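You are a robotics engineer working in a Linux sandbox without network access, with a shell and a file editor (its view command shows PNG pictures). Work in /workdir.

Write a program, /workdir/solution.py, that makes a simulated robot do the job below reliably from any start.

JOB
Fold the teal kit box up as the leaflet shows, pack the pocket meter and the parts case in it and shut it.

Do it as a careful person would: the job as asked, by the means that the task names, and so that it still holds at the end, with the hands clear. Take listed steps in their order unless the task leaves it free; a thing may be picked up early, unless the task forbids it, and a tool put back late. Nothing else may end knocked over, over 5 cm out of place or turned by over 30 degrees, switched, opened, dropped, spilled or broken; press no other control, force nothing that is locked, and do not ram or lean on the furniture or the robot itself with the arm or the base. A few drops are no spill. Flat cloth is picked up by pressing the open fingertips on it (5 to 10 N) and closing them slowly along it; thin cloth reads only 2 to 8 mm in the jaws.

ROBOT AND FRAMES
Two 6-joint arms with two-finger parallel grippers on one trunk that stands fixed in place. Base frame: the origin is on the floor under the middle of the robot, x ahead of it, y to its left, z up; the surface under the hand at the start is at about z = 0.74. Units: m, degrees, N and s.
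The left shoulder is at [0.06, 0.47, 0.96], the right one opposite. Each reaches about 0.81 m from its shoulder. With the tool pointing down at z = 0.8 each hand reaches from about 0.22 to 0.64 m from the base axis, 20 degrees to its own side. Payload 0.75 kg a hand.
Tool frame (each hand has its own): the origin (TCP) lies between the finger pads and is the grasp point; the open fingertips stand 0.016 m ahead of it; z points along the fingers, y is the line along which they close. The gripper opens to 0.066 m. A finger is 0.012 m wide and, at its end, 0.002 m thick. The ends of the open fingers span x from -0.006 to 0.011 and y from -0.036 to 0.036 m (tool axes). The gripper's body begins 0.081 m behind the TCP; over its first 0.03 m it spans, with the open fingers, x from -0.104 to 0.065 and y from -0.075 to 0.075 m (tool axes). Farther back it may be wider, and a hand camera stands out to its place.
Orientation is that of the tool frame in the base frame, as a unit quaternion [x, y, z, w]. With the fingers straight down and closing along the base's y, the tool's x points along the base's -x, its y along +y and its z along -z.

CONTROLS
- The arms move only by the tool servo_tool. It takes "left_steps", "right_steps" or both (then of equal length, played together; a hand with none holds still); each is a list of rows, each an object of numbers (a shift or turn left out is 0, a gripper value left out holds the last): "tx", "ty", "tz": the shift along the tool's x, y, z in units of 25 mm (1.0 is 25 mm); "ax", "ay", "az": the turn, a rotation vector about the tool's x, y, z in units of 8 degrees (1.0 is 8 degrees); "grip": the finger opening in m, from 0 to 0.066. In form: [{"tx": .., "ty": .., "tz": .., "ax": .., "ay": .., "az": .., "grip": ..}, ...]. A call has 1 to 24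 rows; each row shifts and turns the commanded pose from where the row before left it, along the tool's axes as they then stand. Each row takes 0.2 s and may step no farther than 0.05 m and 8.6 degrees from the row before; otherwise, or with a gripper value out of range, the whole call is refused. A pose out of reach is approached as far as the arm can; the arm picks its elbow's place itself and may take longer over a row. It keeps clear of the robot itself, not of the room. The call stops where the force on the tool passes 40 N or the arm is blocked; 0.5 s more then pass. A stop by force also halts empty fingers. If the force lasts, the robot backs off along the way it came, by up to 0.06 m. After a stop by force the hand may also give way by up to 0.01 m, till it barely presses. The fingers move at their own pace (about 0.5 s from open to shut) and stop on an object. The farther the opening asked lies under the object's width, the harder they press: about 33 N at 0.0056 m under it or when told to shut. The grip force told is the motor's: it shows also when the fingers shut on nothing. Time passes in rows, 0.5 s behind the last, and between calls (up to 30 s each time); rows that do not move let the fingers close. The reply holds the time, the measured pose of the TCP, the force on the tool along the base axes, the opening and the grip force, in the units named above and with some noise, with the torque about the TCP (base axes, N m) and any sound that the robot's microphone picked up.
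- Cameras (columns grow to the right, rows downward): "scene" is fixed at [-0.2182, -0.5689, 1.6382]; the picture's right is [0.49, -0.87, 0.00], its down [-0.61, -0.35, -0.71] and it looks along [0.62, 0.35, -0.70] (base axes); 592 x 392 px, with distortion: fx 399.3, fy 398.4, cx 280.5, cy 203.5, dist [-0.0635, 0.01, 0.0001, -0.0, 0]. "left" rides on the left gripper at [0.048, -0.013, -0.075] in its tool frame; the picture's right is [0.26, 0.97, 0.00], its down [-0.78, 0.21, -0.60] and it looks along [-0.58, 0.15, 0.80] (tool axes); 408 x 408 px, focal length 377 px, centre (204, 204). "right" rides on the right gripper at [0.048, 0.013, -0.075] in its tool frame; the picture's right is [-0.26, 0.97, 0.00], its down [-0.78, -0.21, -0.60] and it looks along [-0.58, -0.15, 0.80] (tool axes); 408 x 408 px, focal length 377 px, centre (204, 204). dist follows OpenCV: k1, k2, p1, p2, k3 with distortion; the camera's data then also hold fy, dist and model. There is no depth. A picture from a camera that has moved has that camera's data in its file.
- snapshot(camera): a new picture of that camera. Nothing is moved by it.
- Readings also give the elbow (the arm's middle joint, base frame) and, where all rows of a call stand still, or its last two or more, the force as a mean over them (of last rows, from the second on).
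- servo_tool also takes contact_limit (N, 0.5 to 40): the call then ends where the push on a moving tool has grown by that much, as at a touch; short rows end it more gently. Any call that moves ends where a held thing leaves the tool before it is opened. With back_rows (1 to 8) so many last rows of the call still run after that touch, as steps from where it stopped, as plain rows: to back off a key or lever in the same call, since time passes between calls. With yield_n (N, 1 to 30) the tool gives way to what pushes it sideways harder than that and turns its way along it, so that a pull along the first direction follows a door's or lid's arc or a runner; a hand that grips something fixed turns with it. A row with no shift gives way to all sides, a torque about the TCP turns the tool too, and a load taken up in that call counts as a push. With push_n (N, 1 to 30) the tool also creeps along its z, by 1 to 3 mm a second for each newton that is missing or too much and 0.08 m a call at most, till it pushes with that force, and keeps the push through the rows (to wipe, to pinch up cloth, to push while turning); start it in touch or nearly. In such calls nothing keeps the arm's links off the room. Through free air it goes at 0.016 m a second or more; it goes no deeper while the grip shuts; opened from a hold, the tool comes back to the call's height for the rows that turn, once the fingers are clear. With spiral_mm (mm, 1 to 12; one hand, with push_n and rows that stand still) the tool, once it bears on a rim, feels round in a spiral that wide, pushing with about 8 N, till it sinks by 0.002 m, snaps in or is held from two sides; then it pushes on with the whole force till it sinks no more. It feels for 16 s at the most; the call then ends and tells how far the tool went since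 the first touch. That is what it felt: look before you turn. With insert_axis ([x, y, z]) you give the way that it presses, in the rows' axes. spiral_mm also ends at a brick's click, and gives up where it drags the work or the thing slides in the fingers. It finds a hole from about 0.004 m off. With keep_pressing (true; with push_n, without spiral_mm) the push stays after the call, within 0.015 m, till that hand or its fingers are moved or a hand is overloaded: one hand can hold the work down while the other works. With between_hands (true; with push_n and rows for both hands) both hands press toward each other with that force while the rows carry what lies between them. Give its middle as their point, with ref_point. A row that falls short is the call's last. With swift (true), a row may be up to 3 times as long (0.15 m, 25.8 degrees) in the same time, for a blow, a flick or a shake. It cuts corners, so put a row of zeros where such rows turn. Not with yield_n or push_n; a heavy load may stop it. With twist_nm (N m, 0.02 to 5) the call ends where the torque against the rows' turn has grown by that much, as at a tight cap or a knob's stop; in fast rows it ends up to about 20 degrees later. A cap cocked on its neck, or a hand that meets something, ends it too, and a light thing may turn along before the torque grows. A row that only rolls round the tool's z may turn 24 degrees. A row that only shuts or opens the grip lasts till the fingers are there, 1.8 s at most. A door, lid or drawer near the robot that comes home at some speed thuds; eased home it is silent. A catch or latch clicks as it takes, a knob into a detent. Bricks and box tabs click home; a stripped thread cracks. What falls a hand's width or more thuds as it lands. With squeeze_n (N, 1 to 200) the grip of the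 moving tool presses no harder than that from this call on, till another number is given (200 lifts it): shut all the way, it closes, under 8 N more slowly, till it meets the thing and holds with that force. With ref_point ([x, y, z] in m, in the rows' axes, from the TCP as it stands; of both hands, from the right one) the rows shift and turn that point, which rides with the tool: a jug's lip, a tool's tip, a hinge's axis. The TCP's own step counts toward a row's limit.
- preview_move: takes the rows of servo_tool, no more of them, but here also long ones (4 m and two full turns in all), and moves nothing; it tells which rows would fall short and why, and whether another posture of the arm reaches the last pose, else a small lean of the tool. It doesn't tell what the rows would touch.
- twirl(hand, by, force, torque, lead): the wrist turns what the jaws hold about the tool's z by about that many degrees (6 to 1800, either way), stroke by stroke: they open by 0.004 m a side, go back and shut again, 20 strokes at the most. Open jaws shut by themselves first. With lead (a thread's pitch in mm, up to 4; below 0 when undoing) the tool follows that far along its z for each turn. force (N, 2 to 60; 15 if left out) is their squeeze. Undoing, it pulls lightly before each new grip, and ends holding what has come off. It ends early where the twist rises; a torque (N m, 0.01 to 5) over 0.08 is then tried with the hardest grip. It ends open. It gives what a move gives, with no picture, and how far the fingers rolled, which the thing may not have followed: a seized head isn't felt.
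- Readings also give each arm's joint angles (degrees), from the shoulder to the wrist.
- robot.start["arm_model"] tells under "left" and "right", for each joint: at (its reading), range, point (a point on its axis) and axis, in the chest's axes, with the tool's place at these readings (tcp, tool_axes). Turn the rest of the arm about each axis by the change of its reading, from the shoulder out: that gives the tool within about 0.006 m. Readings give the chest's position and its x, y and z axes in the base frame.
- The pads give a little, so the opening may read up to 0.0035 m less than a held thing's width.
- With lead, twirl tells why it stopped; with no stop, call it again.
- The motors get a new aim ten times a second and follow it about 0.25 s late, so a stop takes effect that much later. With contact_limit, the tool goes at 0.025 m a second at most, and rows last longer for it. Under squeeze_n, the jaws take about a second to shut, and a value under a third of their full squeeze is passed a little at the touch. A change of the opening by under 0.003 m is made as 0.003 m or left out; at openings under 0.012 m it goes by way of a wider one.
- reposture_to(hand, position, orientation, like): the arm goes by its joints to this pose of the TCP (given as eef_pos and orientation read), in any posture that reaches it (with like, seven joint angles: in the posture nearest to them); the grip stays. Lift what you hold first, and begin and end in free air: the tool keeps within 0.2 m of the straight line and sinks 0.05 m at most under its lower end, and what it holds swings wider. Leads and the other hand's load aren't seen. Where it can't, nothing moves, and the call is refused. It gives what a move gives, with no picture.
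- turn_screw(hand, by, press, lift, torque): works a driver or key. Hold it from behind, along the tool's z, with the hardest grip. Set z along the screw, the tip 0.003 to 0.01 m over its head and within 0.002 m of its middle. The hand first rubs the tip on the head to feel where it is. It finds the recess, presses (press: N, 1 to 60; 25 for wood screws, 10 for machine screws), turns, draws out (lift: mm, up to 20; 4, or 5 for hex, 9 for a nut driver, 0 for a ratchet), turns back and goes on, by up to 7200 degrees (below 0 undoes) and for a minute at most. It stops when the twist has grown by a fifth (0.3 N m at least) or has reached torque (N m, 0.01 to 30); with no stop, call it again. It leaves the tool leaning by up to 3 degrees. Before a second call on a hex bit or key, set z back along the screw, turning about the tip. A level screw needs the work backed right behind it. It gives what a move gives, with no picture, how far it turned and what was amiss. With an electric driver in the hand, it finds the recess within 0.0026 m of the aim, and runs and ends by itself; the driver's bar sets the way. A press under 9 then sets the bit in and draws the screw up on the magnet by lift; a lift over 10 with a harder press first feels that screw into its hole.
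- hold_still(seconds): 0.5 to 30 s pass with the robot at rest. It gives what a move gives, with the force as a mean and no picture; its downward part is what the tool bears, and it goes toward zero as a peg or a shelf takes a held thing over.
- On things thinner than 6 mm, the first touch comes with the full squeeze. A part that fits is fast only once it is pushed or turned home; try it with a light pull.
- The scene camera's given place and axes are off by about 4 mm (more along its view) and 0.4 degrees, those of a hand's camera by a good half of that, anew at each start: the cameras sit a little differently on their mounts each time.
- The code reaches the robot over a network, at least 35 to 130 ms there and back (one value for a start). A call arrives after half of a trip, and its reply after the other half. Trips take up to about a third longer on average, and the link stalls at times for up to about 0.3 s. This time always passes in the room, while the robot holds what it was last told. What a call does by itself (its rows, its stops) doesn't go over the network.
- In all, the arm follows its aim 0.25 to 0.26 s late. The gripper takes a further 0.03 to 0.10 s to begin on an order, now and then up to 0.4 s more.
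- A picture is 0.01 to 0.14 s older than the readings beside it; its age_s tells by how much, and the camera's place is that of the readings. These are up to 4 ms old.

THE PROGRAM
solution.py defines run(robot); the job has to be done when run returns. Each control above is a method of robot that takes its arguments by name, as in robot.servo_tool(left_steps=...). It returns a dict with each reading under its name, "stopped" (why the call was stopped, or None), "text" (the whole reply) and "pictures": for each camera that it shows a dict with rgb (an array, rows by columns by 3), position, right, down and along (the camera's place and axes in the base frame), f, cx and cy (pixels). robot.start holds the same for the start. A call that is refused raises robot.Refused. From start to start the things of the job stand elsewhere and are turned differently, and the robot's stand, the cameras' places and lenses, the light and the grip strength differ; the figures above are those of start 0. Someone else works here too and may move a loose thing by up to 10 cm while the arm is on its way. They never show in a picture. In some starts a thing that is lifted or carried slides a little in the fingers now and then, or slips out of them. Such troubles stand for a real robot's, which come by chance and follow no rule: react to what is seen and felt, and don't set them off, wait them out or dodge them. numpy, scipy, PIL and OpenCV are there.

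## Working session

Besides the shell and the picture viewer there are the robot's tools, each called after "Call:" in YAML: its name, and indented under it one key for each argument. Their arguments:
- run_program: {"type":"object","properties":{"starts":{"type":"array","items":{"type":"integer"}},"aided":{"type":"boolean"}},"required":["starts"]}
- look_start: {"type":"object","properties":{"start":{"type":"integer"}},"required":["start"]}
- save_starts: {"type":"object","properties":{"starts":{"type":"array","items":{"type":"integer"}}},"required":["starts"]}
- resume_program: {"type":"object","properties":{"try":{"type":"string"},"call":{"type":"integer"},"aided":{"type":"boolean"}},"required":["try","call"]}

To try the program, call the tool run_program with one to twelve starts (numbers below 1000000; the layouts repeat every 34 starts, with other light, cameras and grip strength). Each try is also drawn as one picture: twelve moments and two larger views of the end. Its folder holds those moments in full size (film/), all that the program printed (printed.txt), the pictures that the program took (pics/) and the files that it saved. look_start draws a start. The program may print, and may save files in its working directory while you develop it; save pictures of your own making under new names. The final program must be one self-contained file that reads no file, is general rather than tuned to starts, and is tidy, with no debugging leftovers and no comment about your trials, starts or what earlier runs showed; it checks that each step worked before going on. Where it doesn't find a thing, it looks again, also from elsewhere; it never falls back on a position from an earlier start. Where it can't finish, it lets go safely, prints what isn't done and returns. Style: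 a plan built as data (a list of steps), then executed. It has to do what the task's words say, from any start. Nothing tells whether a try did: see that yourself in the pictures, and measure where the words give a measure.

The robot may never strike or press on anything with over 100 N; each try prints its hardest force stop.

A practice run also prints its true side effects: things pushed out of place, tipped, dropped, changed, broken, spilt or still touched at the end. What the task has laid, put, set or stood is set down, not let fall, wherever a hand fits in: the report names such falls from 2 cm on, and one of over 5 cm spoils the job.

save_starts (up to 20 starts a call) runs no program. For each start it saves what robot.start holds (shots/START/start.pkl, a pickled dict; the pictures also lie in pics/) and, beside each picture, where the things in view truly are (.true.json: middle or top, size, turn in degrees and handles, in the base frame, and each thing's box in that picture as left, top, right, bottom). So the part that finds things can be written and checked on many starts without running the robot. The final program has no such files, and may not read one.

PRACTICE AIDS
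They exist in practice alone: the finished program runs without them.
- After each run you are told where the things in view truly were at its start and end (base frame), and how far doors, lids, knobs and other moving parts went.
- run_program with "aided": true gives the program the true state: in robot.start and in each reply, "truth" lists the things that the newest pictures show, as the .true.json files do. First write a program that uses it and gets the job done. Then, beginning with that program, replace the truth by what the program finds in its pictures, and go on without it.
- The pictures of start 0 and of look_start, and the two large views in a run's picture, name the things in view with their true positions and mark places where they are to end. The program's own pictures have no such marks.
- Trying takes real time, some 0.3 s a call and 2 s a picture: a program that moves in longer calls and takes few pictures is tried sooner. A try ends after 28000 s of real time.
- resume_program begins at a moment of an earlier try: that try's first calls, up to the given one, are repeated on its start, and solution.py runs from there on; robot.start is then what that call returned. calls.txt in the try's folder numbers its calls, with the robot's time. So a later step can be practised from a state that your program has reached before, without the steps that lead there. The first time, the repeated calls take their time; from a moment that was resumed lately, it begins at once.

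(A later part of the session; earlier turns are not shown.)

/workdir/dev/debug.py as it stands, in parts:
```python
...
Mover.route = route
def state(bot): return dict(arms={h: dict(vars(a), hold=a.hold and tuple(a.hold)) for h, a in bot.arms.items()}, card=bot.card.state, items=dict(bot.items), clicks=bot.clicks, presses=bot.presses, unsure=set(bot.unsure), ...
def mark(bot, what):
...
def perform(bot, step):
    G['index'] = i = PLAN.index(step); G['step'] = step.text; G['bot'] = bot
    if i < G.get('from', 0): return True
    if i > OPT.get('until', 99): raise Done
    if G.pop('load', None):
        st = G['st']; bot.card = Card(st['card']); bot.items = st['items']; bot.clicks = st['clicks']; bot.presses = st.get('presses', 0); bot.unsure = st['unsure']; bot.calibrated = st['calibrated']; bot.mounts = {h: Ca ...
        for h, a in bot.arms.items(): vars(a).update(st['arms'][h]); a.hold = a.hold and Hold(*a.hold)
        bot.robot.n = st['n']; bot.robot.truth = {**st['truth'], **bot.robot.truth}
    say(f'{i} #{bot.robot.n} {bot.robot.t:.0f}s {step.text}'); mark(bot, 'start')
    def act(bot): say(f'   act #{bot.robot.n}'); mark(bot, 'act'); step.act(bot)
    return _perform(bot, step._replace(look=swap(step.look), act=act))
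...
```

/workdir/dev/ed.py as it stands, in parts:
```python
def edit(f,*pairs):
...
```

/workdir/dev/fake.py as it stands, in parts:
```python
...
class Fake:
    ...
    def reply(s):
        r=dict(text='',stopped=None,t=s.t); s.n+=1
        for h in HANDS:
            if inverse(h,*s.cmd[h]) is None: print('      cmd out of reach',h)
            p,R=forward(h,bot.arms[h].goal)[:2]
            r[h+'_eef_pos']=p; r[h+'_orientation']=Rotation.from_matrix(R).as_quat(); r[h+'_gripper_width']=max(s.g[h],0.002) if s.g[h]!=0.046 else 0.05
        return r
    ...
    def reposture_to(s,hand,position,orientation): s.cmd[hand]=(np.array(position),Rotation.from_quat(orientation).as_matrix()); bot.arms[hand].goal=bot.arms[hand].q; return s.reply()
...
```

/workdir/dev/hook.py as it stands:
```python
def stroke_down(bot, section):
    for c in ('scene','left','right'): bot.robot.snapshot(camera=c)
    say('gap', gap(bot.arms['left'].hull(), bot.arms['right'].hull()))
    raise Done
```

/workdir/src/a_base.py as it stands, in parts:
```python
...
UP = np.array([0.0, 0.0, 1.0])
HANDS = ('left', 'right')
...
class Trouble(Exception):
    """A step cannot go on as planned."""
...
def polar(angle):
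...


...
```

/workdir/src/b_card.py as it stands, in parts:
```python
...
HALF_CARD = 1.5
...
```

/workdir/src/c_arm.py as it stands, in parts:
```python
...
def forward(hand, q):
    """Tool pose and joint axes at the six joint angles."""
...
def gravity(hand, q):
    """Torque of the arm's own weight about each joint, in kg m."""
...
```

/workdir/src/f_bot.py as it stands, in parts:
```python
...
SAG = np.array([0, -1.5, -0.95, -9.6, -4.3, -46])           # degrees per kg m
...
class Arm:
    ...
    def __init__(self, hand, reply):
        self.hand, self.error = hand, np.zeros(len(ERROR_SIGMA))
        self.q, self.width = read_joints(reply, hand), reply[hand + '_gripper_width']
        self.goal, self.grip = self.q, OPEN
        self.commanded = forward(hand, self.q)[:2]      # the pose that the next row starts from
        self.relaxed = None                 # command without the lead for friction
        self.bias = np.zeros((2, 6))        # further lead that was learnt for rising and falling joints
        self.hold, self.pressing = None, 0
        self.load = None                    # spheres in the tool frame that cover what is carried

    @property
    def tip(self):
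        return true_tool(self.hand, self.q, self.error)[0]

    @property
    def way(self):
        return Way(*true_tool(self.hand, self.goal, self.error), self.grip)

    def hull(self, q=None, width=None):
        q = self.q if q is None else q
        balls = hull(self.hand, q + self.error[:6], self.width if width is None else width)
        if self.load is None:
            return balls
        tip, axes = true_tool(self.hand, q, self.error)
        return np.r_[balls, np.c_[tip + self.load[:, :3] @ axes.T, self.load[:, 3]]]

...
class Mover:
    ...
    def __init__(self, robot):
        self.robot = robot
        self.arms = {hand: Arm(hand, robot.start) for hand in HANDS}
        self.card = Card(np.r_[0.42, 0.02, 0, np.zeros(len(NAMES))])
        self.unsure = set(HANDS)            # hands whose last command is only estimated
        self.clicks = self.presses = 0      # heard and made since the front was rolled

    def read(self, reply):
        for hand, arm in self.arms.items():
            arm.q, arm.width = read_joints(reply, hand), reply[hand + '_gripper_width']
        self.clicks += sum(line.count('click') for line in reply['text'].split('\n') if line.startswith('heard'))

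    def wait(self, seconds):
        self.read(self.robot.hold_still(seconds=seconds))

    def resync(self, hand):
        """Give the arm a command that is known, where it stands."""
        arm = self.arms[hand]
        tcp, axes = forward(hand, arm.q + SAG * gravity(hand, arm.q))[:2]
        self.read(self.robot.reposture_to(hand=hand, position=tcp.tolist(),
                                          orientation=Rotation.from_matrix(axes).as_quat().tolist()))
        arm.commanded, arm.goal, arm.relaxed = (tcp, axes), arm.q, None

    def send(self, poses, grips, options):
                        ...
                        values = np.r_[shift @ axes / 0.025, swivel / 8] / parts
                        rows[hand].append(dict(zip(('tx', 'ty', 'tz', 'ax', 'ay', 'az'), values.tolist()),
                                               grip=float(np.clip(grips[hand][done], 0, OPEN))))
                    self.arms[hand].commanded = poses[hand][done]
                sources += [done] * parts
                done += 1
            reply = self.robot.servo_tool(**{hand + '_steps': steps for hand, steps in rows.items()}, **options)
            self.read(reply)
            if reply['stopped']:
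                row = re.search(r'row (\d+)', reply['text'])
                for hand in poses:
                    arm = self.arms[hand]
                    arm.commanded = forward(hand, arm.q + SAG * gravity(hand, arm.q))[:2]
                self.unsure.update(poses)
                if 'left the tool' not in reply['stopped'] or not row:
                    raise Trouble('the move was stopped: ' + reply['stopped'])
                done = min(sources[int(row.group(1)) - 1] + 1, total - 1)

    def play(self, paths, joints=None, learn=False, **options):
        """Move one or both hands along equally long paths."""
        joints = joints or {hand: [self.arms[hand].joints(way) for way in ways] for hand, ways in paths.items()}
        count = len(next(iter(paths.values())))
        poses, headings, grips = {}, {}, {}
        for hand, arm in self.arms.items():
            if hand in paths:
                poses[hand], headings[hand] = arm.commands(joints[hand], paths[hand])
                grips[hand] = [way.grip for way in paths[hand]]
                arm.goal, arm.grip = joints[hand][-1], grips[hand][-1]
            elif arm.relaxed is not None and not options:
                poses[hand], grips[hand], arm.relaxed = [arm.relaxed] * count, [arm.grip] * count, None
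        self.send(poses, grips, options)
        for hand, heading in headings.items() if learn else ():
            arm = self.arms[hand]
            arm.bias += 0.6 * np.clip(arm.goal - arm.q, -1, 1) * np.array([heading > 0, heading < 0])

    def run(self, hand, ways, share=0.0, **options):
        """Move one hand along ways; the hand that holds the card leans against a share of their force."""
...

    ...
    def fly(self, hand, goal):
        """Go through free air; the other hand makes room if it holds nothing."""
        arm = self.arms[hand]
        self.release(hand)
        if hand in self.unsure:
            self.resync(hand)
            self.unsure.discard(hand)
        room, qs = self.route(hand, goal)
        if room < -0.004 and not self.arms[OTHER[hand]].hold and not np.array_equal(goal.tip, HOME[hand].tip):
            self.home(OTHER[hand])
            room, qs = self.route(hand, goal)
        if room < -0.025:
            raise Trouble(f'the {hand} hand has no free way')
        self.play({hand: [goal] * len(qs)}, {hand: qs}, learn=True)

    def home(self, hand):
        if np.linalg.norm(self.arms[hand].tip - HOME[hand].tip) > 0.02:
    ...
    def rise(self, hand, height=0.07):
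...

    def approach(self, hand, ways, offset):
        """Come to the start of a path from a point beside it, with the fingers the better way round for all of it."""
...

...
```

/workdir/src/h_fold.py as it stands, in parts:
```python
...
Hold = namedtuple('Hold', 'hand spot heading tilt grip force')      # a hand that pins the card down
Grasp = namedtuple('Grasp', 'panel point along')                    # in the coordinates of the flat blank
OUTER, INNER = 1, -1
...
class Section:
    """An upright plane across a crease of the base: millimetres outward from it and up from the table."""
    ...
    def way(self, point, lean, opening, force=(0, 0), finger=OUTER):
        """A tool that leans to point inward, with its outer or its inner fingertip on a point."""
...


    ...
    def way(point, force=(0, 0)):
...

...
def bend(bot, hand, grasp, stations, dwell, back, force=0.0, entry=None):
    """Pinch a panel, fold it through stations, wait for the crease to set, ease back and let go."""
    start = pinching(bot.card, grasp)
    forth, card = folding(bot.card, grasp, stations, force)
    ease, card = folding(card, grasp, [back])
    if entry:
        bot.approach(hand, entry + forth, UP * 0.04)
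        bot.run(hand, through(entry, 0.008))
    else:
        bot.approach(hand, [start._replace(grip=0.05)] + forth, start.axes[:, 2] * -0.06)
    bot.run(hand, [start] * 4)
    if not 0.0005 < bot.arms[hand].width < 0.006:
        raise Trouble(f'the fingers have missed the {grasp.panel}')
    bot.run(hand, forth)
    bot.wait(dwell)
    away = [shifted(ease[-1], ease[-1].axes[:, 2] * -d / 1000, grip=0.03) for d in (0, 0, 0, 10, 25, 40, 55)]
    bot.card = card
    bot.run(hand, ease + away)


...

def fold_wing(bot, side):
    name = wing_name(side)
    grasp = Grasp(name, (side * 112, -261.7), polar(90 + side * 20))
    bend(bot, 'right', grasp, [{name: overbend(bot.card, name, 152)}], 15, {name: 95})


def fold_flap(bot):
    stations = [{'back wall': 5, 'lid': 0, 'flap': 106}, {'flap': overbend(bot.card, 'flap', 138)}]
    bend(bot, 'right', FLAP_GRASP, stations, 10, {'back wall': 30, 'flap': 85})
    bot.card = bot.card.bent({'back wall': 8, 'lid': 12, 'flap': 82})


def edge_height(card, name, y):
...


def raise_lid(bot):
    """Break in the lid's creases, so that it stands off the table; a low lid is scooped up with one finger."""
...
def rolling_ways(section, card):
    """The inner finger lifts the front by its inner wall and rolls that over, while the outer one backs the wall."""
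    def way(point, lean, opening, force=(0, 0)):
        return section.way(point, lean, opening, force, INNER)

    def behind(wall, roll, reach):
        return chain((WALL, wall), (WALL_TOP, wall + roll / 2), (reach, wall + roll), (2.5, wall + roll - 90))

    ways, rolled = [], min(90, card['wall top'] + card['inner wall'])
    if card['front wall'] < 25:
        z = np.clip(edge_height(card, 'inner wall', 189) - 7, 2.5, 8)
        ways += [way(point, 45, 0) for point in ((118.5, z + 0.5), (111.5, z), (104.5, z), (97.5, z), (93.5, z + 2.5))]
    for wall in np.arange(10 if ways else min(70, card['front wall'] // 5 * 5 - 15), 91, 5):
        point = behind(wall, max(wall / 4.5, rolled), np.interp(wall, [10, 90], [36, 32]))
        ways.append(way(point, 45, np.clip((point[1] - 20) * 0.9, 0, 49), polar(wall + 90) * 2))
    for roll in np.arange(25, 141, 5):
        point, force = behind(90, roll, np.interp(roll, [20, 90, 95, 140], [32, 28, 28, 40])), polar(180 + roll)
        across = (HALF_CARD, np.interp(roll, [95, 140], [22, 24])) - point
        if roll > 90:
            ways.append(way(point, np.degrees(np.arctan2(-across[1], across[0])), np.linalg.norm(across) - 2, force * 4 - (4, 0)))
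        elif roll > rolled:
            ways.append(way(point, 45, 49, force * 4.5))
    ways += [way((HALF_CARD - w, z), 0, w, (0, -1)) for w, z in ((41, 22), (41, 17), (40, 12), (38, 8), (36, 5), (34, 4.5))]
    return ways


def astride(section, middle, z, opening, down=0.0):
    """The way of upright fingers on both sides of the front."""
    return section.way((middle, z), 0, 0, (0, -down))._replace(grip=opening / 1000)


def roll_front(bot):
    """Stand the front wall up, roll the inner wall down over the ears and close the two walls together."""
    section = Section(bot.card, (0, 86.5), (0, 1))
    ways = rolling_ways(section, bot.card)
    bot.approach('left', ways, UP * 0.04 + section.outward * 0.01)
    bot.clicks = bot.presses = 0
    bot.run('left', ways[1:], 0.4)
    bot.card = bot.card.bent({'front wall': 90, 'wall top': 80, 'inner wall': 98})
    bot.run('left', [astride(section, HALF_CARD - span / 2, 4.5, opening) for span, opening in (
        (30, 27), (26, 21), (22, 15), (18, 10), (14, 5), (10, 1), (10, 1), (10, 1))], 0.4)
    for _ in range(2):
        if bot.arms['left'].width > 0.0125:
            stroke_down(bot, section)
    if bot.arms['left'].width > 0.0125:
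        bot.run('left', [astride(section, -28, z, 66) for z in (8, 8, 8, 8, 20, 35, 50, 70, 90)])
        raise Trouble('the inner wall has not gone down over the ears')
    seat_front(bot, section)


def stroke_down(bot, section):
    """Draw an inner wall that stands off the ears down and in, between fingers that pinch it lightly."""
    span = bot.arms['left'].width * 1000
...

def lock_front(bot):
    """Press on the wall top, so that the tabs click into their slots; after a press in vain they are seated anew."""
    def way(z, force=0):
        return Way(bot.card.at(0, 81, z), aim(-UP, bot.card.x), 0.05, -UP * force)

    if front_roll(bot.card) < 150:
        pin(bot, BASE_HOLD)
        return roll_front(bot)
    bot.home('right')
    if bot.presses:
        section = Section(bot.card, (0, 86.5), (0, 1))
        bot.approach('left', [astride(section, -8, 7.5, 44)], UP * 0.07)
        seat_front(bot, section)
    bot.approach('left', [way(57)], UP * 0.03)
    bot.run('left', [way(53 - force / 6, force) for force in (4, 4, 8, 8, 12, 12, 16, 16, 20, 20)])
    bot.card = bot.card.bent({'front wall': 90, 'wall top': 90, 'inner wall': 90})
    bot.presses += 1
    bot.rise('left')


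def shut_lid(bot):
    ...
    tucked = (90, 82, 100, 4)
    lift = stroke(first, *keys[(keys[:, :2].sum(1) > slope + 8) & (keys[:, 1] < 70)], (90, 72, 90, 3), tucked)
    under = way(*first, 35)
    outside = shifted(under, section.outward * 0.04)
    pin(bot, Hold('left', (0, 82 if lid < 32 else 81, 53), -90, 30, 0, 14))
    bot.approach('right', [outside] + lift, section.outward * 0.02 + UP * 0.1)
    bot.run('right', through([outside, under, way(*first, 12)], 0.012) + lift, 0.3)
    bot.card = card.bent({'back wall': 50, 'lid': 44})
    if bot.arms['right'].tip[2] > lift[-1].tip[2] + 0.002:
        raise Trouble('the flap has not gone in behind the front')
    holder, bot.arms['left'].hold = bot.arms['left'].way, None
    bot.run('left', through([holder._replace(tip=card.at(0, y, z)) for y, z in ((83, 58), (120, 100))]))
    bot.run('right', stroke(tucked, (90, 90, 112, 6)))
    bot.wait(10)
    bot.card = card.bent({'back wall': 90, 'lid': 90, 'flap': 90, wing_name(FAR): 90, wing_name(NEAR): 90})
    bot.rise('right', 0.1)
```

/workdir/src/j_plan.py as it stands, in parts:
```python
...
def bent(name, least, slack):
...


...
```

```bash
cd /workdir; cp -r src /tmp/src_060; cat > /tmp/e1.py <<'E'
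exec(open('/workdir/dev/ed.py').read())
edit('f_bot.py',
("""        \"\"\"Give the arm a command that is known, where it stands.\"\"\"
        arm = self.arms[hand]
        tcp, axes = forward(hand, arm.q + SAG * gravity(hand, arm.q))[:2]
        self.read(self.robot.reposture_to(hand=hand, position=tcp.tolist(),
                                          orientation=Rotation.from_matrix(axes).as_quat().tolist()))
        arm.commanded, arm.goal, arm.relaxed = (tcp, axes), arm.q, None
""",
"""        \"\"\"Give an arm whose command is only estimated one that is known, where it stands.\"\"\"
        arm = self.arms[hand]
        if not arm.sure:
            tcp, axes = arm.resting
            self.read(self.robot.reposture_to(hand=hand, position=tcp.tolist(),
                                              orientation=Rotation.from_matrix(axes).as_quat().tolist()))
            arm.commanded, arm.sure, arm.goal, arm.relaxed = (tcp, axes), True, arm.q, None
"""),
("""        self.commanded = forward(hand, self.q)[:2]      # the pose that the next row starts from
""", """        self.commanded = self.resting       # the pose that the next row starts from
        self.sure = False                   # whether that is known, or only estimated
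"""),
("""    def hull(self, q=None, width=None):""", """    @property
    def resting(self):
        \"\"\"The command under which the arm would stay where it is, bearing only its own weight.\"\"\"
        return forward(self.hand, self.q + SAG * gravity(self.hand, self.q))[:2]

    def hull(self, q=None, width=None):"""),
("""        self.unsure = set(HANDS)            # hands whose last command is only estimated
""", ""),
("""            if reply['stopped']:
                row = re.search(r'row (\\d+)', reply['text'])
                for hand in poses:
                    arm = self.arms[hand]
                    arm.commanded = forward(hand, arm.q + SAG * gravity(hand, arm.q))[:2]
                self.unsure.update(poses)
""", """            for hand, arm in self.arms.items():
                if reply['stopped'] or f'{hand} hand out of reach' in reply['text']:
                    arm.commanded, arm.sure = arm.resting, False
            if reply['stopped']:
                row = re.search(r'row (\\d+)', reply['text'])
"""),
("""        for hand, heading in headings.items() if learn else ():
            arm = self.arms[hand]
            arm.bias += 0.6 * np.clip(arm.goal - arm.q, -1, 1) * np.array([heading > 0, heading < 0])
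""", """        for hand, heading in headings.items():
            arm = self.arms[hand]
            if learn and arm.sure:
                arm.bias += 0.6 * np.clip(arm.goal - arm.q, -1, 1) * np.array([heading > 0, heading < 0])
"""),
("""        if hand in self.unsure:
            self.resync(hand)
            self.unsure.discard(hand)
""", """        self.resync(hand)
"""),
("""        self.play({hand: [goal] * len(qs)}, {hand: qs}, learn=True)
""", """        self.play({hand: [goal] * len(qs)}, {hand: qs}, learn=True)
        self.resync(hand)
"""))
edit('h_fold.py',
("Grasp = namedtuple('Grasp', 'panel point along')                    # in the coordinates of the flat blank",
 "Grasp = namedtuple('Grasp', 'panel point along run_up', defaults=(0.06,))       # on the flat blank"),
("start.axes[:, 2] * -0.06)", "start.axes[:, 2] * -grasp.run_up)"),
("""    grasp = Grasp(name, (side * 112, -261.7), polar(90 + side * 20))
""", """    grasp = Grasp(name, (side * 112, -261.7), polar(90 + side * 20), 0.045)
    if sagging(bot.card):
        return raise_lid(bot)
"""),
("""def fold_flap(bot):
""", """def fold_flap(bot):
    if sagging(bot.card):
        return raise_lid(bot)
"""),
("""def fold_wing(bot, side):""", """def sagging(card):
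    \"\"\"Whether the lid is too low for the gripper to get at its wings and its flap.\"\"\"
    return card['flap'] < 40 and edge_height(card, 'lid', -299) < 65


def fold_wing(bot, side):"""),
("lift[-1].tip[2] + 0.002", "lift[-1].tip[2] + 0.005"),
(("    for wall in np.arange(10 if ways", "def lock_front"), '''    for wall in np.arange(10 if ways else min(70, card['front wall'] // 5 * 5 - 15), 91, 5):
        point = behind(wall, max(wall / 4.5, rolled))
        ways.append(way(point, 45, np.clip((point[1] - 20 + rolled / 3) * 0.9, 0, 49), polar(wall + 90) * 2))
    for roll in np.arange(25, 141, 5):
        point, force = behind(90, roll), polar(180 + roll)
        across = (HALF_CARD, np.interp(roll, [95, 140], [22, 28])) - point
        if roll > 90:
            ways.append(way(point, np.degrees(np.arctan2(-across[1], across[0])), np.linalg.norm(across) - 2, force * 4 - (4, 0)))
        elif roll > rolled:
            ways.append(way(point, 45, 49, force * 4.5))
    return ways


def astride(section, span, z, opening, down=0.0, inward=0.0):
    """The way of upright fingers on both sides of the front, the outer one at its wall if they are span apart."""
    return section.way((HALF_CARD - span / 2, z), 0, 0, (-inward, -down))._replace(grip=opening / 1000)


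def roll_front(bot):
    """Stand the front wall up, roll the inner wall down over the ears and close the two walls together."""
    section = Section(bot.card, (0, 86.5), (0, 1))
    ways = rolling_ways(section, bot.card)
    bot.approach('left', ways, UP * 0.04 + section.outward * 0.01)
    bot.clicks = bot.presses = 0
    bot.run('left', ways[1:], 0.4)
    bot.card = bot.card.bent({'front wall': 90, 'wall top': 80, 'inner wall': 98})
    bot.run('left', [astride(section, span, z, opening, 2, 4) for span, z, opening in (
        (31, 25, 29), (29, 22, 26), (26, 19, 23), (23, 16, 19), (20, 14, 15), (17, 12, 11), (14, 11, 6), (10, 11, 0), (10, 11, 0), (10, 11, 0))], 0.4)
    if bot.arms['left'].width > 0.0125:
        bot.run('left', [astride(section, 60, z, 66) for z in (11, 11, 11, 11, 20, 35, 50, 70, 90)])
        raise Trouble('the inner wall has not gone down over the ears')
    seat_front(bot, section)


def seat_front(bot, section):
    """Pinch the front together, then slacken the pinch and stroke down, so that the tabs drop into their slots."""
    for _ in range(3):
        bot.run('left', [astride(section, 10, 12, 0)] * 4)
        try:
            bot.run('left', [astride(section, 10, 12 - k, 0, 1.5 * k) for k in (0, 0, 0, 1, 2, 3, 4, 5, 6, 6, 6)], squeeze_n=4)
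            bot.run('left', [astride(section, 10, 6, 0)] * 2)
            bot.run('left', [astride(section, 10, z, 20) for z in (6, 6, 6, 9, 12)])
        finally:
            bot.run('left', [bot.arms['left'].way], squeeze_n=200)
        if bot.clicks >= 2:
            break
    bot.run('left', [astride(section, 10, 12, 30)] * 2)
    bot.rise('left', 0.07)


'''),
("""    def behind(wall, roll, reach):
""", """    def behind(wall, roll):
        reach = np.interp(roll, [20, 90, 95, 140], [32, 28, 28, 33]) + (90 - wall) / 20
"""),
("""        bot.approach('left', [astride(section, -8, 7.5, 44)], UP * 0.07)
""", """        bot.approach('left', [astride(section, 19, 12, 44)], UP * 0.07)
"""))
E
python3 /tmp/e1.py; cat dev/ed.py; sed -n '/^def rolling_ways/,/^def lock_front/p' src/h_fold.py | head -30
python3 - <<'E'
import re
s=open('/workdir/dev/debug.py').read()
s=s.replace(", unsure=set(bot.unsure)","").replace(" bot.unsure = st['unsure'];","")
s=s.replace("a.hold = a.hold and Hold(*a.hold)","a.hold = a.hold and Hold(*a.hold); a.sure = st['arms'][h].get('sure', h not in st.get('unsure', ()))")
open('/workdir/dev/debug.py','w').write(s)
E
grep -n unsure src/*.py dev/debug.py dev/fake.py
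```

```text
def edit(f,*pairs):
    p=f if f.startswith('/') else '/workdir/src/'+f; s=open(p).read()
    for a,b in pairs:
        if isinstance(a,tuple):
            i=s.index(a[0]); j=s.index(a[1],i) if a[1] else len(s); s=s[:i]+b+s[j:]
        else:
            assert s.count(a)==1,(f,a,s.count(a)); s=s.replace(a,b)
    open(p,'w').write(s)
def rolling_ways(section, card):
    """The inner finger lifts the front by its inner wall and rolls that over, while the outer one backs the wall."""
    def way(point, lean, opening, force=(0, 0)):
        return section.way(point, lean, opening, force, INNER)

    def behind(wall, roll):
        reach = np.interp(roll, [20, 90, 95, 140], [32, 28, 28, 33]) + (90 - wall) / 20
        return chain((WALL, wall), (WALL_TOP, wall + roll / 2), (reach, wall + roll), (2.5, wall + roll - 90))

    ways, rolled = [], min(90, card['wall top'] + card['inner wall'])
    if card['front wall'] < 25:
        z = np.clip(edge_height(card, 'inner wall', 189) - 7, 2.5, 8)
        ways += [way(point, 45, 0) for point in ((118.5, z + 0.5), (111.5, z), (104.5, z), (97.5, z), (93.5, z + 2.5))]
    for wall in np.arange(10 if ways else min(70, card['front wall'] // 5 * 5 - 15), 91, 5):
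        point = behind(wall, max(wall / 4.5, rolled))
        ways.append(way(point, 45, np.clip((point[1] - 20 + rolled / 3) * 0.9, 0, 49), polar(wall + 90) * 2))
    for roll in np.arange(25, 141, 5):
        point, force = behind(90, roll), polar(180 + roll)
        across = (HALF_CARD, np.interp(roll, [95, 140], [22, 28])) - point
        if roll > 90:
            ways.append(way(point, np.degrees(np.arctan2(-across[1], across[0])), np.linalg.norm(across) - 2, force * 4 - (4, 0)))
        elif roll > rolled:
            ways.append(way(point, 45, 49, force * 4.5))
    return ways


def astride(section, span, z, opening, down=0.0, inward=0.0):
    """The way of upright fingers on both sides of the front, the outer one at its wall if they are span apart."""
    return section.way((HALF_CARD - span / 2, z), 0, 0, (-inward, -down))._replace(grip=opening / 1000)

dev/debug.py:101:        for h, a in bot.arms.items(): vars(a).update(st['arms'][h]); a.hold = a.hold and Hold(*a.hold); a.sure = st['arms'][h].get('sure', h not in st.get('unsure', ()))
```

```bash
cd /workdir; echo "dict(until=20)" > dev/opt.txt; ./res 060_start11 298; ./mk
```

```text
19 act 832.6
1873 solution.py
```

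Call:
resume_program:
  try: "060_start11"
  call: 298
  aided: true

```text
start 11: the program ran to its end; ended at 1039 s after 81 calls; force stops 0; side effects: none; picture: runs/061_start11/film.png
truly, at the start (base frame, m): teal kit box middle [0.493, -0.027, 0.741], turned 176.0 degrees; pocket meter middle [0.468, 0.383, 0.748], turned 124.0 degrees; teal kit box inside top [0.493, -0.028, 0.743], turned 176.0 degrees; parts case middle [0.47, -0.376, 0.751], turned 154.0 degrees; teal kit box right back ear middle [0.374, -0.13, 0.741], turned to 0.0 degrees (shut 90.0, open 0.0); teal kit box right lid wing middle [0.377, -0.24, 0.742], turned to 0.0 degrees (shut 90.0, open 0.0); teal kit box back wall middle [0.485, -0.138, 0.741], turned to -0.0 degrees (shut 90.0, open 0.0); teal kit box lid middle [0.478, -0.244, 0.742], turned to 0.0 degrees (shut 90.0, open 0.0); teal kit box right side middle [0.382, -0.019, 0.741], turned to -0.0 degrees (shut 90.0, open 0.0); teal kit box lid flap middle [0.471, -0.345, 0.741], turned to -0.0 degrees (shut 90.0, open 0.0); teal kit box right front ear middle [0.39, 0.093, 0.741], turned to 0.0 degrees (shut 90.0, open 0.0); teal kit box left lid wing middle [0.578, -0.254, 0.742], turned to 0.0 degrees (shut 90.0, open 0.0); teal kit box left back ear middle [0.596, -0.145, 0.741], turned to 0.0 degrees (shut 90.0, open 0.0); teal kit box inner wall middle [0.504, 0.139, 0.741], turned to 0.0 degrees (shut 90.0, open 0.0); teal kit box wall top middle [0.502, 0.112, 0.741], turned to 0.0 degrees (shut 90.0, open 0.0); teal kit box left side middle [0.604, -0.034, 0.741], turned to -0.0 degrees (shut 90.0, open 0.0)
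truly, at the end (base frame, m): teal kit box middle [0.358, 0.004, 0.742], turned -178.0 degrees; pocket meter middle [0.499, 0.421, 0.748], turned 0.0 degrees; teal kit box inside top [0.358, 0.002, 0.743], turned -178.0 degrees; parts case middle [0.525, -0.452, 0.748], turned 1.0 degrees; teal kit box lid flap middle [0.367, -0.315, 0.742], turned to 0.2 degrees (shut 90.0, open 0.0); teal kit box lid middle [0.364, -0.213, 0.741], turned to 0.0 degrees (shut 90.0, open 0.0); teal kit box right lid wing middle [0.263, -0.22, 0.742], turned to 0.1 degrees (shut 90.0, open 0.0); teal kit box wall top middle [0.355, 0.12, 0.783], turned to 54.9 degrees (shut 90.0, open 0.0); teal kit box left lid wing middle [0.465, -0.214, 0.742], turned to 0.1 degrees (shut 90.0, open 0.0); teal kit box inner wall middle [0.355, 0.098, 0.799], turned to 43.2 degrees (shut 90.0, open 0.0); orange pulley middle [0.401, 0.525, 0.762], turned 180.0 degrees; pulley rest middle [0.4, 0.525, 0.745], turned -90.0 degrees; teal kit box front wall middle [0.355, 0.106, 0.761], turned to 51.5 degrees (shut 90.0, open 0.0); teal kit box right front ear middle [0.296, 0.086, 0.769], turned to 88.7 degrees (shut 90.0, open 0.0); teal kit box back wall middle [0.361, -0.108, 0.741], turned to -0.0 degrees (shut 90.0, open 0.0); teal kit box right back ear middle [0.299, -0.084, 0.768], turned to 83.8 degrees (shut 90.0, open 0.0)
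truly, parts that move: teal kit box right back ear turns from 90 (shut) to 0 (open) degrees: 0 at the start, -21.9 to 152.8 on the way, 83.8 at the end; teal kit box right lid wing turns from 90 (shut) to 0 (open) degrees: 0 at the start, 0 to 0.1 on the way, 0.1 at the end; teal kit box back wall turns from 90 (shut) to 0 (open) degrees: -0 at the start, -1.1 to 0.3 on the way, -0 at the end; teal kit box lid turns from 90 (shut) to 0 (open) degrees: 0 at the start, -0.3 to 0.9 on the way, 0 at the end; teal kit box right side turns from 90 (shut) to 0 (open) degrees: -0 at the start, -0 to 144 on the way, 84.8 at the end; teal kit box lid flap turns from 90 (shut) to 0 (open) degrees: -0 at the start, -0 to 0.3 on the way, 0.2 at the end; teal kit box right front ear turns from 90 (shut) to 0 (open) degrees: 0 at the start, -22 to 151.5 on the way, 88.7 at the end; teal kit box left lid wing turns from 90 (shut) to 0 (open) degrees: 0 at the start, 0 to 0.1 on the way, 0.1 at the end
```

```bash
cd /workdir; cat > v <<'E'
#!/bin/bash
# v [run] [start] : compact per-move log
d=$(ls -d /workdir/runs/*_start* | sort | tail -1); n=${1:-$(basename $d | cut -d_ -f1)}
for x in /workdir/runs/${n}_start${2:-*}; do sed -e 's/q \[[^]]*\]//' -e 's/[fn]s=[0-9/?]* *//g' -e 's/[fn][fb]e=\(8[89]\|9[012]\)[0-9/?]* *//g' $x/verb.txt | grep -v "home/fly\|view/fly" | cut -c1-175; done
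E
chmod +x v; ./v | grep -v " r tip" | head -40
```

```text
19 #298 833s roll the front over the ears
   look #300 0.97 pose [370 19] -0.7 err [-0.9 -1.5] -0.7 fw=10 iw=-3/-0 
   act #300
#301 839s approach/fly l tip [-0.3 216.1 47.5] err [-0.3 1.1 -1.0] F [5 -1 5] w0.0  | [0.371 0.02  0.   ] fw=10 
#302 841s approach/move l tip [0.8 204.8 8.0] err [0.8 -0.2 -0.5] F [-10 4 8] w0.0  | [0.371 0.02  0.   ] fw=10 
   >> #304 stopped in row 21 (left hand): the held thing left the tool; the commanded pose is now the measured one
#305 852s act/roll_front l tip [1.5 70.6 30.8] err [1.5 -1.0 2.1] F [-3 1 7] w28.8  | [ 0.372  0.017 -1.   ] fw=90 wt=98 iw=36 
#306 855s act/roll_front l tip [2.3 75.8 23.7] err [2.3 -7.2 12.7] F [4 -3 12] w18.9  | [ 0.372  0.017 -1.   ] fw=89 wt=97 iw=62 
#307 858s act/roll_front l tip [1.8 63.1 90.9] err [1.8 5.1 0.9] F [-2 3 -9] w66.0  | [ 0.373  0.017 -1.   ] fw=52 wt=55 iw=30 
   !! roll the front over the ears: the inner wall has not gone down over the ears
#308 860s perform/withdraw l tip [2.7 66.5 139.8] err [0.8 3.5 -1.1] F [-3 1 -8] w66.0  | [ 0.373  0.017 -1.   ] fw=52 wt=55 iw=30 
   look #315 0.93 pose [370 14] -0.4 err [-0.2 -1.5] -0.4 fw=51 wt=49/55 iw=38/30 
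   look #322 0.91 pose [369 12] -0.3 err [-1.2 -1.9] -0.3 fw=50 wt=53/55 iw=33/30 
   act #322
#323 898s approach/fly l tip [-0.4 145.8 86.7] err [-0.4 4.0 -0.1] F [-11 5 3] w49.1  | [0.37  0.014 0.   ] fw=51 wt=55 iw=30 
#324 899s approach/move l tip [0.6 133.7 47.1] err [0.6 1.9 0.2] F [-8 6 6] w49.1  | [0.37  0.014 0.   ] fw=51 wt=55 iw=30 
   >> #325 stopped in row 22 (left hand): the held thing left the tool; the commanded pose is now the measured one
#326 906s act/roll_front l tip [-0.2 74.3 25.3] err [-0.2 2.8 -3.4] F [-10 16 8] w28.2  | [0.37  0.014 0.   ] fw=91 wt=92 iw=52 ffe=93 nfe=93 
#327 908s act/roll_front l tip [1.4 77.4 18.8] err [1.4 -5.6 7.8] F [3 4 13] w19.8  | [0.37  0.013 0.   ] fw=89 wt=92 iw=68 
#328 911s act/roll_front l tip [-0.4 59.5 87.5] err [-0.4 1.5 -2.5] F [-2 2 -8] w65.6  | [0.37  0.013 0.   ] fw=52 wt=55 iw=34 
   !! roll the front over the ears: the inner wall has not gone down over the ears
#329 913s perform/withdraw l tip [-1.1 60.3 134.7] err [-0.8 0.7 -2.8] F [-1 2 -9] w65.6  | [0.37  0.013 0.   ] fw=52 wt=55 iw=34 
   look #336 0.98 pose [366 11] 0.0 err [-0.2 -1.4] -1.0 fw=52 wt=50/55 iw=39/34 
   look #343 0.96 pose [366 8] 0.2 err [-0.1 -2.7] -0.8 fw=51 wt=55 iw=35 
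   act #343
#344 950s approach/fly l tip [0.2 141.8 85.3] err [0.2 1.7 -0.6] F [-9 6 5] w48.4  | [0.366 0.011 1.   ] fw=51 wt=55 iw=34 nbe=87
#345 952s approach/move l tip [-0.5 131.2 44.9] err [-0.5 1.1 -0.9] F [-9 7 6] w48.4  | [0.366 0.011 1.   ] fw=51 wt=55 iw=34 nbe=87
   >> #346 stopped in row 22 (left hand): the held thing left the tool; the commanded pose is now the measured one
#347 958s act/roll_front l tip [0.2 74.1 23.9] err [0.2 2.6 -4.8] F [-10 16 2] w28.6  | [0.366 0.01  1.   ] fw=90 wt=88 iw=57 ffe=93 nfe=93 nbe=87
#348 961s act/roll_front l tip [1.7 78.6 19.3] err [1.7 -4.4 8.3] F [-4 11 10] w18.5  | [0.366 0.01  1.   ] fw=89 wt=86 iw=77 nbe=87
#349 963s act/roll_front l tip [0.8 58.4 89.0] err [0.8 0.4 -1.0] F [-0 3 -7] w66.0  | [0.366 0.009 1.   ] fw=52 wt=55 iw=39 nbe=87
   !! roll the front over the ears: the inner wall has not gone down over the ears
#350 966s perform/withdraw l tip [0.8 57.7 138.2] err [0.1 -0.6 -0.8] F [-3 2 -8] w66.0  | [0.366 0.009 1.   ] fw=52 wt=55 iw=39 nbe=87
   look #357 0.98 pose [362 6] 0.5 err [-0.2 -0.8] -0.5 fw=52 wt=52/55 iw=42/38 
   look #364 0.98 pose [362 5] 0.6 err [-0.5 -2.3] -0.4 fw=51 wt=55 iw=39 
   act #364
#365 1004s approach/fly l tip [2.3 139.6 85.8] err [2.3 -0.1 0.2] F [-10 4 4] w49.1  | [0.362 0.007 1.   ] fw=52 wt=55 iw=38 nbe=86
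#366 1006s approach/move l tip [1.2 131.0 45.4] err [1.2 1.3 -0.3] F [-8 6 6] w49.1  | [0.362 0.007 1.   ] fw=52 wt=55 iw=38 nbe=86
   >> #367 stopped in row 21 (left hand): the held thing left the tool; the commanded pose is now the measured one
#368 1012s act/roll_front l tip [0.2 74.5 25.3] err [0.2 3.0 -3.4] F [-4 9 5] w28.4  | [0.362 0.007 1.   ] fw=90 wt=81 iw=63 ffe=93 nfe=93 nbe=86
```

```bash
cd /workdir; cat > /tmp/e2.py <<'E'
exec(open('/workdir/dev/ed.py').read())
edit('h_fold.py',
("[32, 28, 28, 33])", "[32, 28, 28, 40])"),
("np.interp(roll, [95, 140], [22, 28])", "np.interp(roll, [95, 140], [22, 24])"),
("""            ways.append(way(point, 45, 49, force * 4.5))
    return ways
""", """            ways.append(way(point, 45, 49, force * 4.5))
    return ways + [astride(section, span, z, span, 1.5, 2)
                   for span, z in ((41, 22), (41, 17), (39, 13), (36, 10), (33, 8), (30, 6), (27, 4), (25, 2.5))]
"""),
(("    bot.run('left', [astride(section, span, z, opening, 2, 4)", "def lock_front"), '''    seat_front(bot, section, 25)


def seat_front(bot, section, span):
    """From astride the front, pinch it together at its foot and stroke the tabs down into their slots."""
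    for _ in range(3):
        bot.run('left', [astride(section, span, 2, span, 2)] * 2
                + [astride(section, max(10, width + 3), 3, max(0, width), 1) for width in np.arange(span - 4, -16, -4)], 0.4)
        span = bot.arms['left'].width * 1000 + 8
        if span < 20.5:
            try:
                bot.run('left', [astride(section, 10, 3, 0, 1)] * 4, squeeze_n=3)
                bot.run('left', [astride(section, 10, z, 20) for z in (3, 3, 3, 6, 9, 12)])
                bot.run('left', [astride(section, 10, 12 - 1.5 * k, 0, 2 * k) for k in [0] * 8 + [1, 2, 3, 4, 4]], squeeze_n=5)
            finally:
                bot.run('left', [bot.arms['left'].way._replace(grip=0.02)] * 3, squeeze_n=200)
        if bot.clicks >= 2:
            break
    opening = 30 if span < 20.5 else 66
    bot.run('left', [astride(section, opening - 16, 6, opening)] * 4)
    bot.rise('left', 0.08)


'''),
("""        bot.approach('left', [astride(section, 19, 12, 44)], UP * 0.07)
        seat_front(bot, section)
""", """        bot.approach('left', [astride(section, 19, 8, 44)], UP * 0.07)
        seat_front(bot, section, 20)
"""))
E
python3 /tmp/e2.py; ./mk
```

```text
1873 solution.py
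```

Call:
resume_program:
  try: "060_start11"
  call: 298
  aided: true

```text
start 11: the program ran to its end; ended at 893 s after 25 calls; force stops 0; side effects: none; picture: runs/062_start11/film.png
truly, at the start (base frame, m): teal kit box middle [0.493, -0.027, 0.741], turned 176.0 degrees; pocket meter middle [0.468, 0.383, 0.748], turned 124.0 degrees; teal kit box inside top [0.493, -0.028, 0.743], turned 176.0 degrees; parts case middle [0.47, -0.376, 0.751], turned 154.0 degrees; teal kit box right back ear middle [0.374, -0.13, 0.741], turned to 0.0 degrees (shut 90.0, open 0.0); teal kit box right lid wing middle [0.377, -0.24, 0.742], turned to 0.0 degrees (shut 90.0, open 0.0); teal kit box back wall middle [0.485, -0.138, 0.741], turned to -0.0 degrees (shut 90.0, open 0.0); teal kit box lid middle [0.478, -0.244, 0.742], turned to 0.0 degrees (shut 90.0, open 0.0); teal kit box right side middle [0.382, -0.019, 0.741], turned to -0.0 degrees (shut 90.0, open 0.0); teal kit box lid flap middle [0.471, -0.345, 0.741], turned to -0.0 degrees (shut 90.0, open 0.0); teal kit box right front ear middle [0.39, 0.093, 0.741], turned to 0.0 degrees (shut 90.0, open 0.0); teal kit box left lid wing middle [0.578, -0.254, 0.742], turned to 0.0 degrees (shut 90.0, open 0.0); teal kit box left back ear middle [0.596, -0.145, 0.741], turned to 0.0 degrees (shut 90.0, open 0.0); teal kit box inner wall middle [0.504, 0.139, 0.741], turned to 0.0 degrees (shut 90.0, open 0.0); teal kit box wall top middle [0.502, 0.112, 0.741], turned to 0.0 degrees (shut 90.0, open 0.0); teal kit box left side middle [0.604, -0.034, 0.741], turned to -0.0 degrees (shut 90.0, open 0.0)
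truly, at the end (base frame, m): teal kit box middle [0.372, 0.018, 0.741], turned 179.0 degrees; pocket meter middle [0.499, 0.421, 0.748], turned 0.0 degrees; teal kit box inside top [0.372, 0.016, 0.743], turned 179.0 degrees; parts case middle [0.525, -0.452, 0.748], turned 1.0 degrees; teal kit box wall top middle [0.373, 0.101, 0.791], turned to 89.2 degrees (shut 90.0, open 0.0); teal kit box front wall middle [0.373, 0.104, 0.766], turned to 89.4 degrees (shut 90.0, open 0.0); teal kit box lid flap middle [0.368, -0.301, 0.742], turned to 0.2 degrees (shut 90.0, open 0.0); teal kit box right side middle [0.285, 0.019, 0.766], turned to 89.2 degrees (shut 90.0, open 0.0); teal kit box lid middle [0.369, -0.2, 0.741], turned to 0.0 degrees (shut 90.0, open 0.0); teal kit box right lid wing middle [0.268, -0.202, 0.742], turned to 0.1 degrees (shut 90.0, open 0.0); teal kit box left lid wing middle [0.47, -0.204, 0.742], turned to 0.1 degrees (shut 90.0, open 0.0); teal kit box left side middle [0.459, 0.016, 0.766], turned to 89.3 degrees (shut 90.0, open 0.0); teal kit box right back ear middle [0.312, -0.064, 0.766], turned to 90.9 degrees (shut 90.0, open 0.0); teal kit box back wall middle [0.37, -0.094, 0.741], turned to -0.0 degrees (shut 90.0, open 0.0); teal kit box left back ear middle [0.43, -0.067, 0.766], turned to 89.7 degrees (shut 90.0, open 0.0); orange pulley middle [0.401, 0.525, 0.762], turned 180.0 degrees
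truly, parts that move: teal kit box right back ear turns from 90 (shut) to 0 (open) degrees: 0 at the start, 0 to 91 on the way, 90.9 at the end; teal kit box right lid wing turns from 90 (shut) to 0 (open) degrees: 0 at the start, 0 to 0.1 on the way, 0.1 at the end; teal kit box back wall turns from 90 (shut) to 0 (open) degrees: -0 at the start, -0 to 0.2 on the way, -0 at the end; teal kit box lid turns from 90 (shut) to 0 (open) degrees: 0 at the start, -0.2 to 0 on the way, 0 at the end; teal kit box right side turns from 90 (shut) to 0 (open) degrees: -0 at the start, -0 to 90.5 on the way, 89.2 at the end; teal kit box lid flap turns from 90 (shut) to 0 (open) degrees: -0 at the start, -0 to 0.2 on the way, 0.2 at the end; teal kit box right front ear turns from 90 (shut) to 0 (open) degrees: 0 at the start, 0 to 92.1 on the way, 89.6 at the end; teal kit box left lid wing turns from 90 (shut) to 0 (open) degrees: 0 at the start, 0 to 0.1 on the way, 0.1 at the end
```

```bash
cd /workdir; ./v | grep -v " r tip" | head -40
```

```text
19 #298 833s roll the front over the ears
   look #300 0.96 pose [370 18] -0.7 err [-1.0 -1.6] -0.7 fw=10 iw=-3/-0 
   act #300
#301 838s approach/fly l tip [-0.5 216.0 47.3] err [-0.5 1.0 -1.2] F [5 -0 6] w0.0  | [0.371 0.02  0.   ] fw=10 
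#302 840s approach/move l tip [0.1 205.0 7.9] err [0.1 0.0 -0.6] F [-9 3 6] w0.0  | [0.371 0.02  0.   ] fw=10 
#305 853s act/roll_front l tip [4.0 71.8 8.6] err [4.0 -3.7 6.1] F [7 -8 14] w27.1  | [ 0.372  0.017 -1.   ] fw=90 wt=98 iw=58 
#306 856s roll_front/seat_front l tip [4.0 81.0 10.5] err [4.0 -2.0 7.5] F [-9 9 0] w8.4  | [ 0.373  0.017 -1.   ] fw=90 wt=71 iw=109 
#307 857s roll_front/seat_front l tip [3.9 81.1 9.3] err [3.9 -1.9 6.3] F [6 -7 4] w9.0  | [ 0.373  0.017 -1.   ] fw=90 wt=79 iw=102 
#308 859s roll_front/seat_front l tip [0.8 84.2 12.7] err [0.8 1.2 0.7] F [-1 2 -8] w20.0  | [ 0.373  0.017 -1.   ] fw=90 wt=79 iw=100 
   >> #309 heard: click, click
#309 862s roll_front/seat_front l tip [0.2 81.5 7.5] err [0.2 -1.5 1.5] F [8 -9 6] w9.2  | [ 0.372  0.017 -1.   ] fw=90 wt=81 iw=100 
#310 864s roll_front/seat_front l tip [1.6 83.7 6.9] err [1.6 0.7 0.9] F [-5 6 -2] w20.0  | [ 0.372  0.017 -1.   ] fw=90 wt=81 iw=98 
#311 865s roll_front/seat_front l tip [0.3 82.7 7.7] err [0.3 1.7 1.7] F [-8 9 -1] w30.1  | [ 0.372  0.017 -1.   ] fw=90 wt=81 iw=98 
#312 867s seat_front/rise l tip [1.4 81.5 89.5] err [1.4 0.5 3.5] F [-2 3 -8] w30.1  | [ 0.372  0.017 -1.   ] fw=90 wt=81 iw=98 
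   look #314 0.99 pose [373 15] -1.2 err [1.3 -2.1] -0.2 fw=89 wt=81 iw=98 
20 #314 871s lock the front
   act #315
#318 885s approach/fly l tip [3.0 82.3 88.2] err [3.0 1.3 1.2] F [-11 12 2] w49.9  | [ 0.372  0.018 -1.   ] fw=90 wt=81 iw=98 
#319 886s approach/move l tip [0.5 81.5 57.8] err [0.5 0.5 0.8] F [4 -5 5] w49.9  | [ 0.372  0.018 -1.   ] fw=90 wt=81 iw=98 
#320 889s act/lock_front l tip [-0.3 81.3 52.5] err [-0.3 0.3 2.8] F [3 -4 20] w50.2  | [ 0.372  0.018 -1.   ] fw=90 wt=89 iw=90 
#321 890s lock_front/rise l tip [0.3 80.9 121.0] err [0.3 -0.1 1.4] F [-1 2 -9] w49.9  | [ 0.372  0.018 -1.   ] fw=89 wt=89 iw=90 
   look #323 0.95 pose [373 15] -1.2 err [1.0 -2.8] -0.2 fw=89 wt=92/89 iw=90 
end #323 893s real 91s cpu 6s
```

```bash
cd /workdir; cat > dev/hook.py <<'E'
_seat = seat_front
def seat_front(bot, section, span):
    G['k'] = G.get('k', 0) + 1
    if G['k'] > 2: return _seat(bot, section, span)
    w = 15 if G['k'] == 1 else 13
    bot.run('left', [astride(section, span, 2, span, 2)] * 2 + [astride(section, width + 1, 3, width, 1) for width in (21, 18, w, w, w, w, w)], 0.4)
    bot.run('left', [astride(section, 50, 6, 66)] * 4)
    bot.rise('left', 0.08)
E
echo "dict(until=20,hook=1)" > dev/opt.txt; ./mk
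```

```text
1873 solution.py
```

Call:
resume_program:
  try: "060_start11"
  call: 298
  aided: true

```text
start 11: the program ran to its end; ended at 956 s after 50 calls; force stops 0; side effects: none; picture: runs/063_start11/film.png
truly, at the start (base frame, m): teal kit box middle [0.493, -0.027, 0.741], turned 176.0 degrees; pocket meter middle [0.468, 0.383, 0.748], turned 124.0 degrees; teal kit box inside top [0.493, -0.028, 0.743], turned 176.0 degrees; parts case middle [0.47, -0.376, 0.751], turned 154.0 degrees; teal kit box right back ear middle [0.374, -0.13, 0.741], turned to 0.0 degrees (shut 90.0, open 0.0); teal kit box right lid wing middle [0.377, -0.24, 0.742], turned to 0.0 degrees (shut 90.0, open 0.0); teal kit box back wall middle [0.485, -0.138, 0.741], turned to -0.0 degrees (shut 90.0, open 0.0); teal kit box lid middle [0.478, -0.244, 0.742], turned to 0.0 degrees (shut 90.0, open 0.0); teal kit box right side middle [0.382, -0.019, 0.741], turned to -0.0 degrees (shut 90.0, open 0.0); teal kit box lid flap middle [0.471, -0.345, 0.741], turned to -0.0 degrees (shut 90.0, open 0.0); teal kit box right front ear middle [0.39, 0.093, 0.741], turned to 0.0 degrees (shut 90.0, open 0.0); teal kit box left lid wing middle [0.578, -0.254, 0.742], turned to 0.0 degrees (shut 90.0, open 0.0); teal kit box left back ear middle [0.596, -0.145, 0.741], turned to 0.0 degrees (shut 90.0, open 0.0); teal kit box inner wall middle [0.504, 0.139, 0.741], turned to 0.0 degrees (shut 90.0, open 0.0); teal kit box wall top middle [0.502, 0.112, 0.741], turned to 0.0 degrees (shut 90.0, open 0.0); teal kit box left side middle [0.604, -0.034, 0.741], turned to -0.0 degrees (shut 90.0, open 0.0)
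truly, at the end (base frame, m): teal kit box middle [0.373, 0.017, 0.741], turned 179.0 degrees; pocket meter middle [0.499, 0.421, 0.748], turned 0.0 degrees; teal kit box inside top [0.373, 0.015, 0.743], turned 179.0 degrees; parts case middle [0.525, -0.452, 0.748], turned 1.0 degrees; teal kit box wall top middle [0.374, 0.1, 0.791], turned to 88.9 degrees (shut 90.0, open 0.0); teal kit box front wall middle [0.374, 0.104, 0.766], turned to 89.4 degrees (shut 90.0, open 0.0); teal kit box lid flap middle [0.369, -0.302, 0.742], turned to 0.2 degrees (shut 90.0, open 0.0); teal kit box right side middle [0.286, 0.018, 0.766], turned to 89.2 degrees (shut 90.0, open 0.0); teal kit box lid middle [0.37, -0.2, 0.742], turned to -0.0 degrees (shut 90.0, open 0.0); teal kit box right lid wing middle [0.269, -0.202, 0.742], turned to 0.1 degrees (shut 90.0, open 0.0); teal kit box left lid wing middle [0.471, -0.205, 0.742], turned to 0.1 degrees (shut 90.0, open 0.0); teal kit box left side middle [0.46, 0.016, 0.766], turned to 89.2 degrees (shut 90.0, open 0.0); teal kit box right back ear middle [0.312, -0.065, 0.766], turned to 90.9 degrees (shut 90.0, open 0.0); teal kit box back wall middle [0.371, -0.094, 0.742], turned to 0.0 degrees (shut 90.0, open 0.0); teal kit box left back ear middle [0.431, -0.067, 0.766], turned to 89.6 degrees (shut 90.0, open 0.0); orange pulley middle [0.401, 0.525, 0.762], turned 180.0 degrees
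truly, parts that move: teal kit box right back ear turns from 90 (shut) to 0 (open) degrees: 0 at the start, 0 to 91 on the way, 90.9 at the end; teal kit box right lid wing turns from 90 (shut) to 0 (open) degrees: 0 at the start, 0 to 0.1 on the way, 0.1 at the end; teal kit box back wall turns from 90 (shut) to 0 (open) degrees: -0 at the start, -0 to 0.2 on the way, 0 at the end; teal kit box lid turns from 90 (shut) to 0 (open) degrees: 0 at the start, -0.2 to 0 on the way, -0 at the end; teal kit box right side turns from 90 (shut) to 0 (open) degrees: -0 at the start, -0 to 90.5 on the way, 89.2 at the end; teal kit box lid flap turns from 90 (shut) to 0 (open) degrees: -0 at the start, -0 to 0.2 on the way, 0.2 at the end; teal kit box right front ear turns from 90 (shut) to 0 (open) degrees: 0 at the start, 0 to 92 on the way, 89.6 at the end; teal kit box left lid wing turns from 90 (shut) to 0 (open) degrees: 0 at the start, 0 to 0.1 on the way, 0.1 at the end
```

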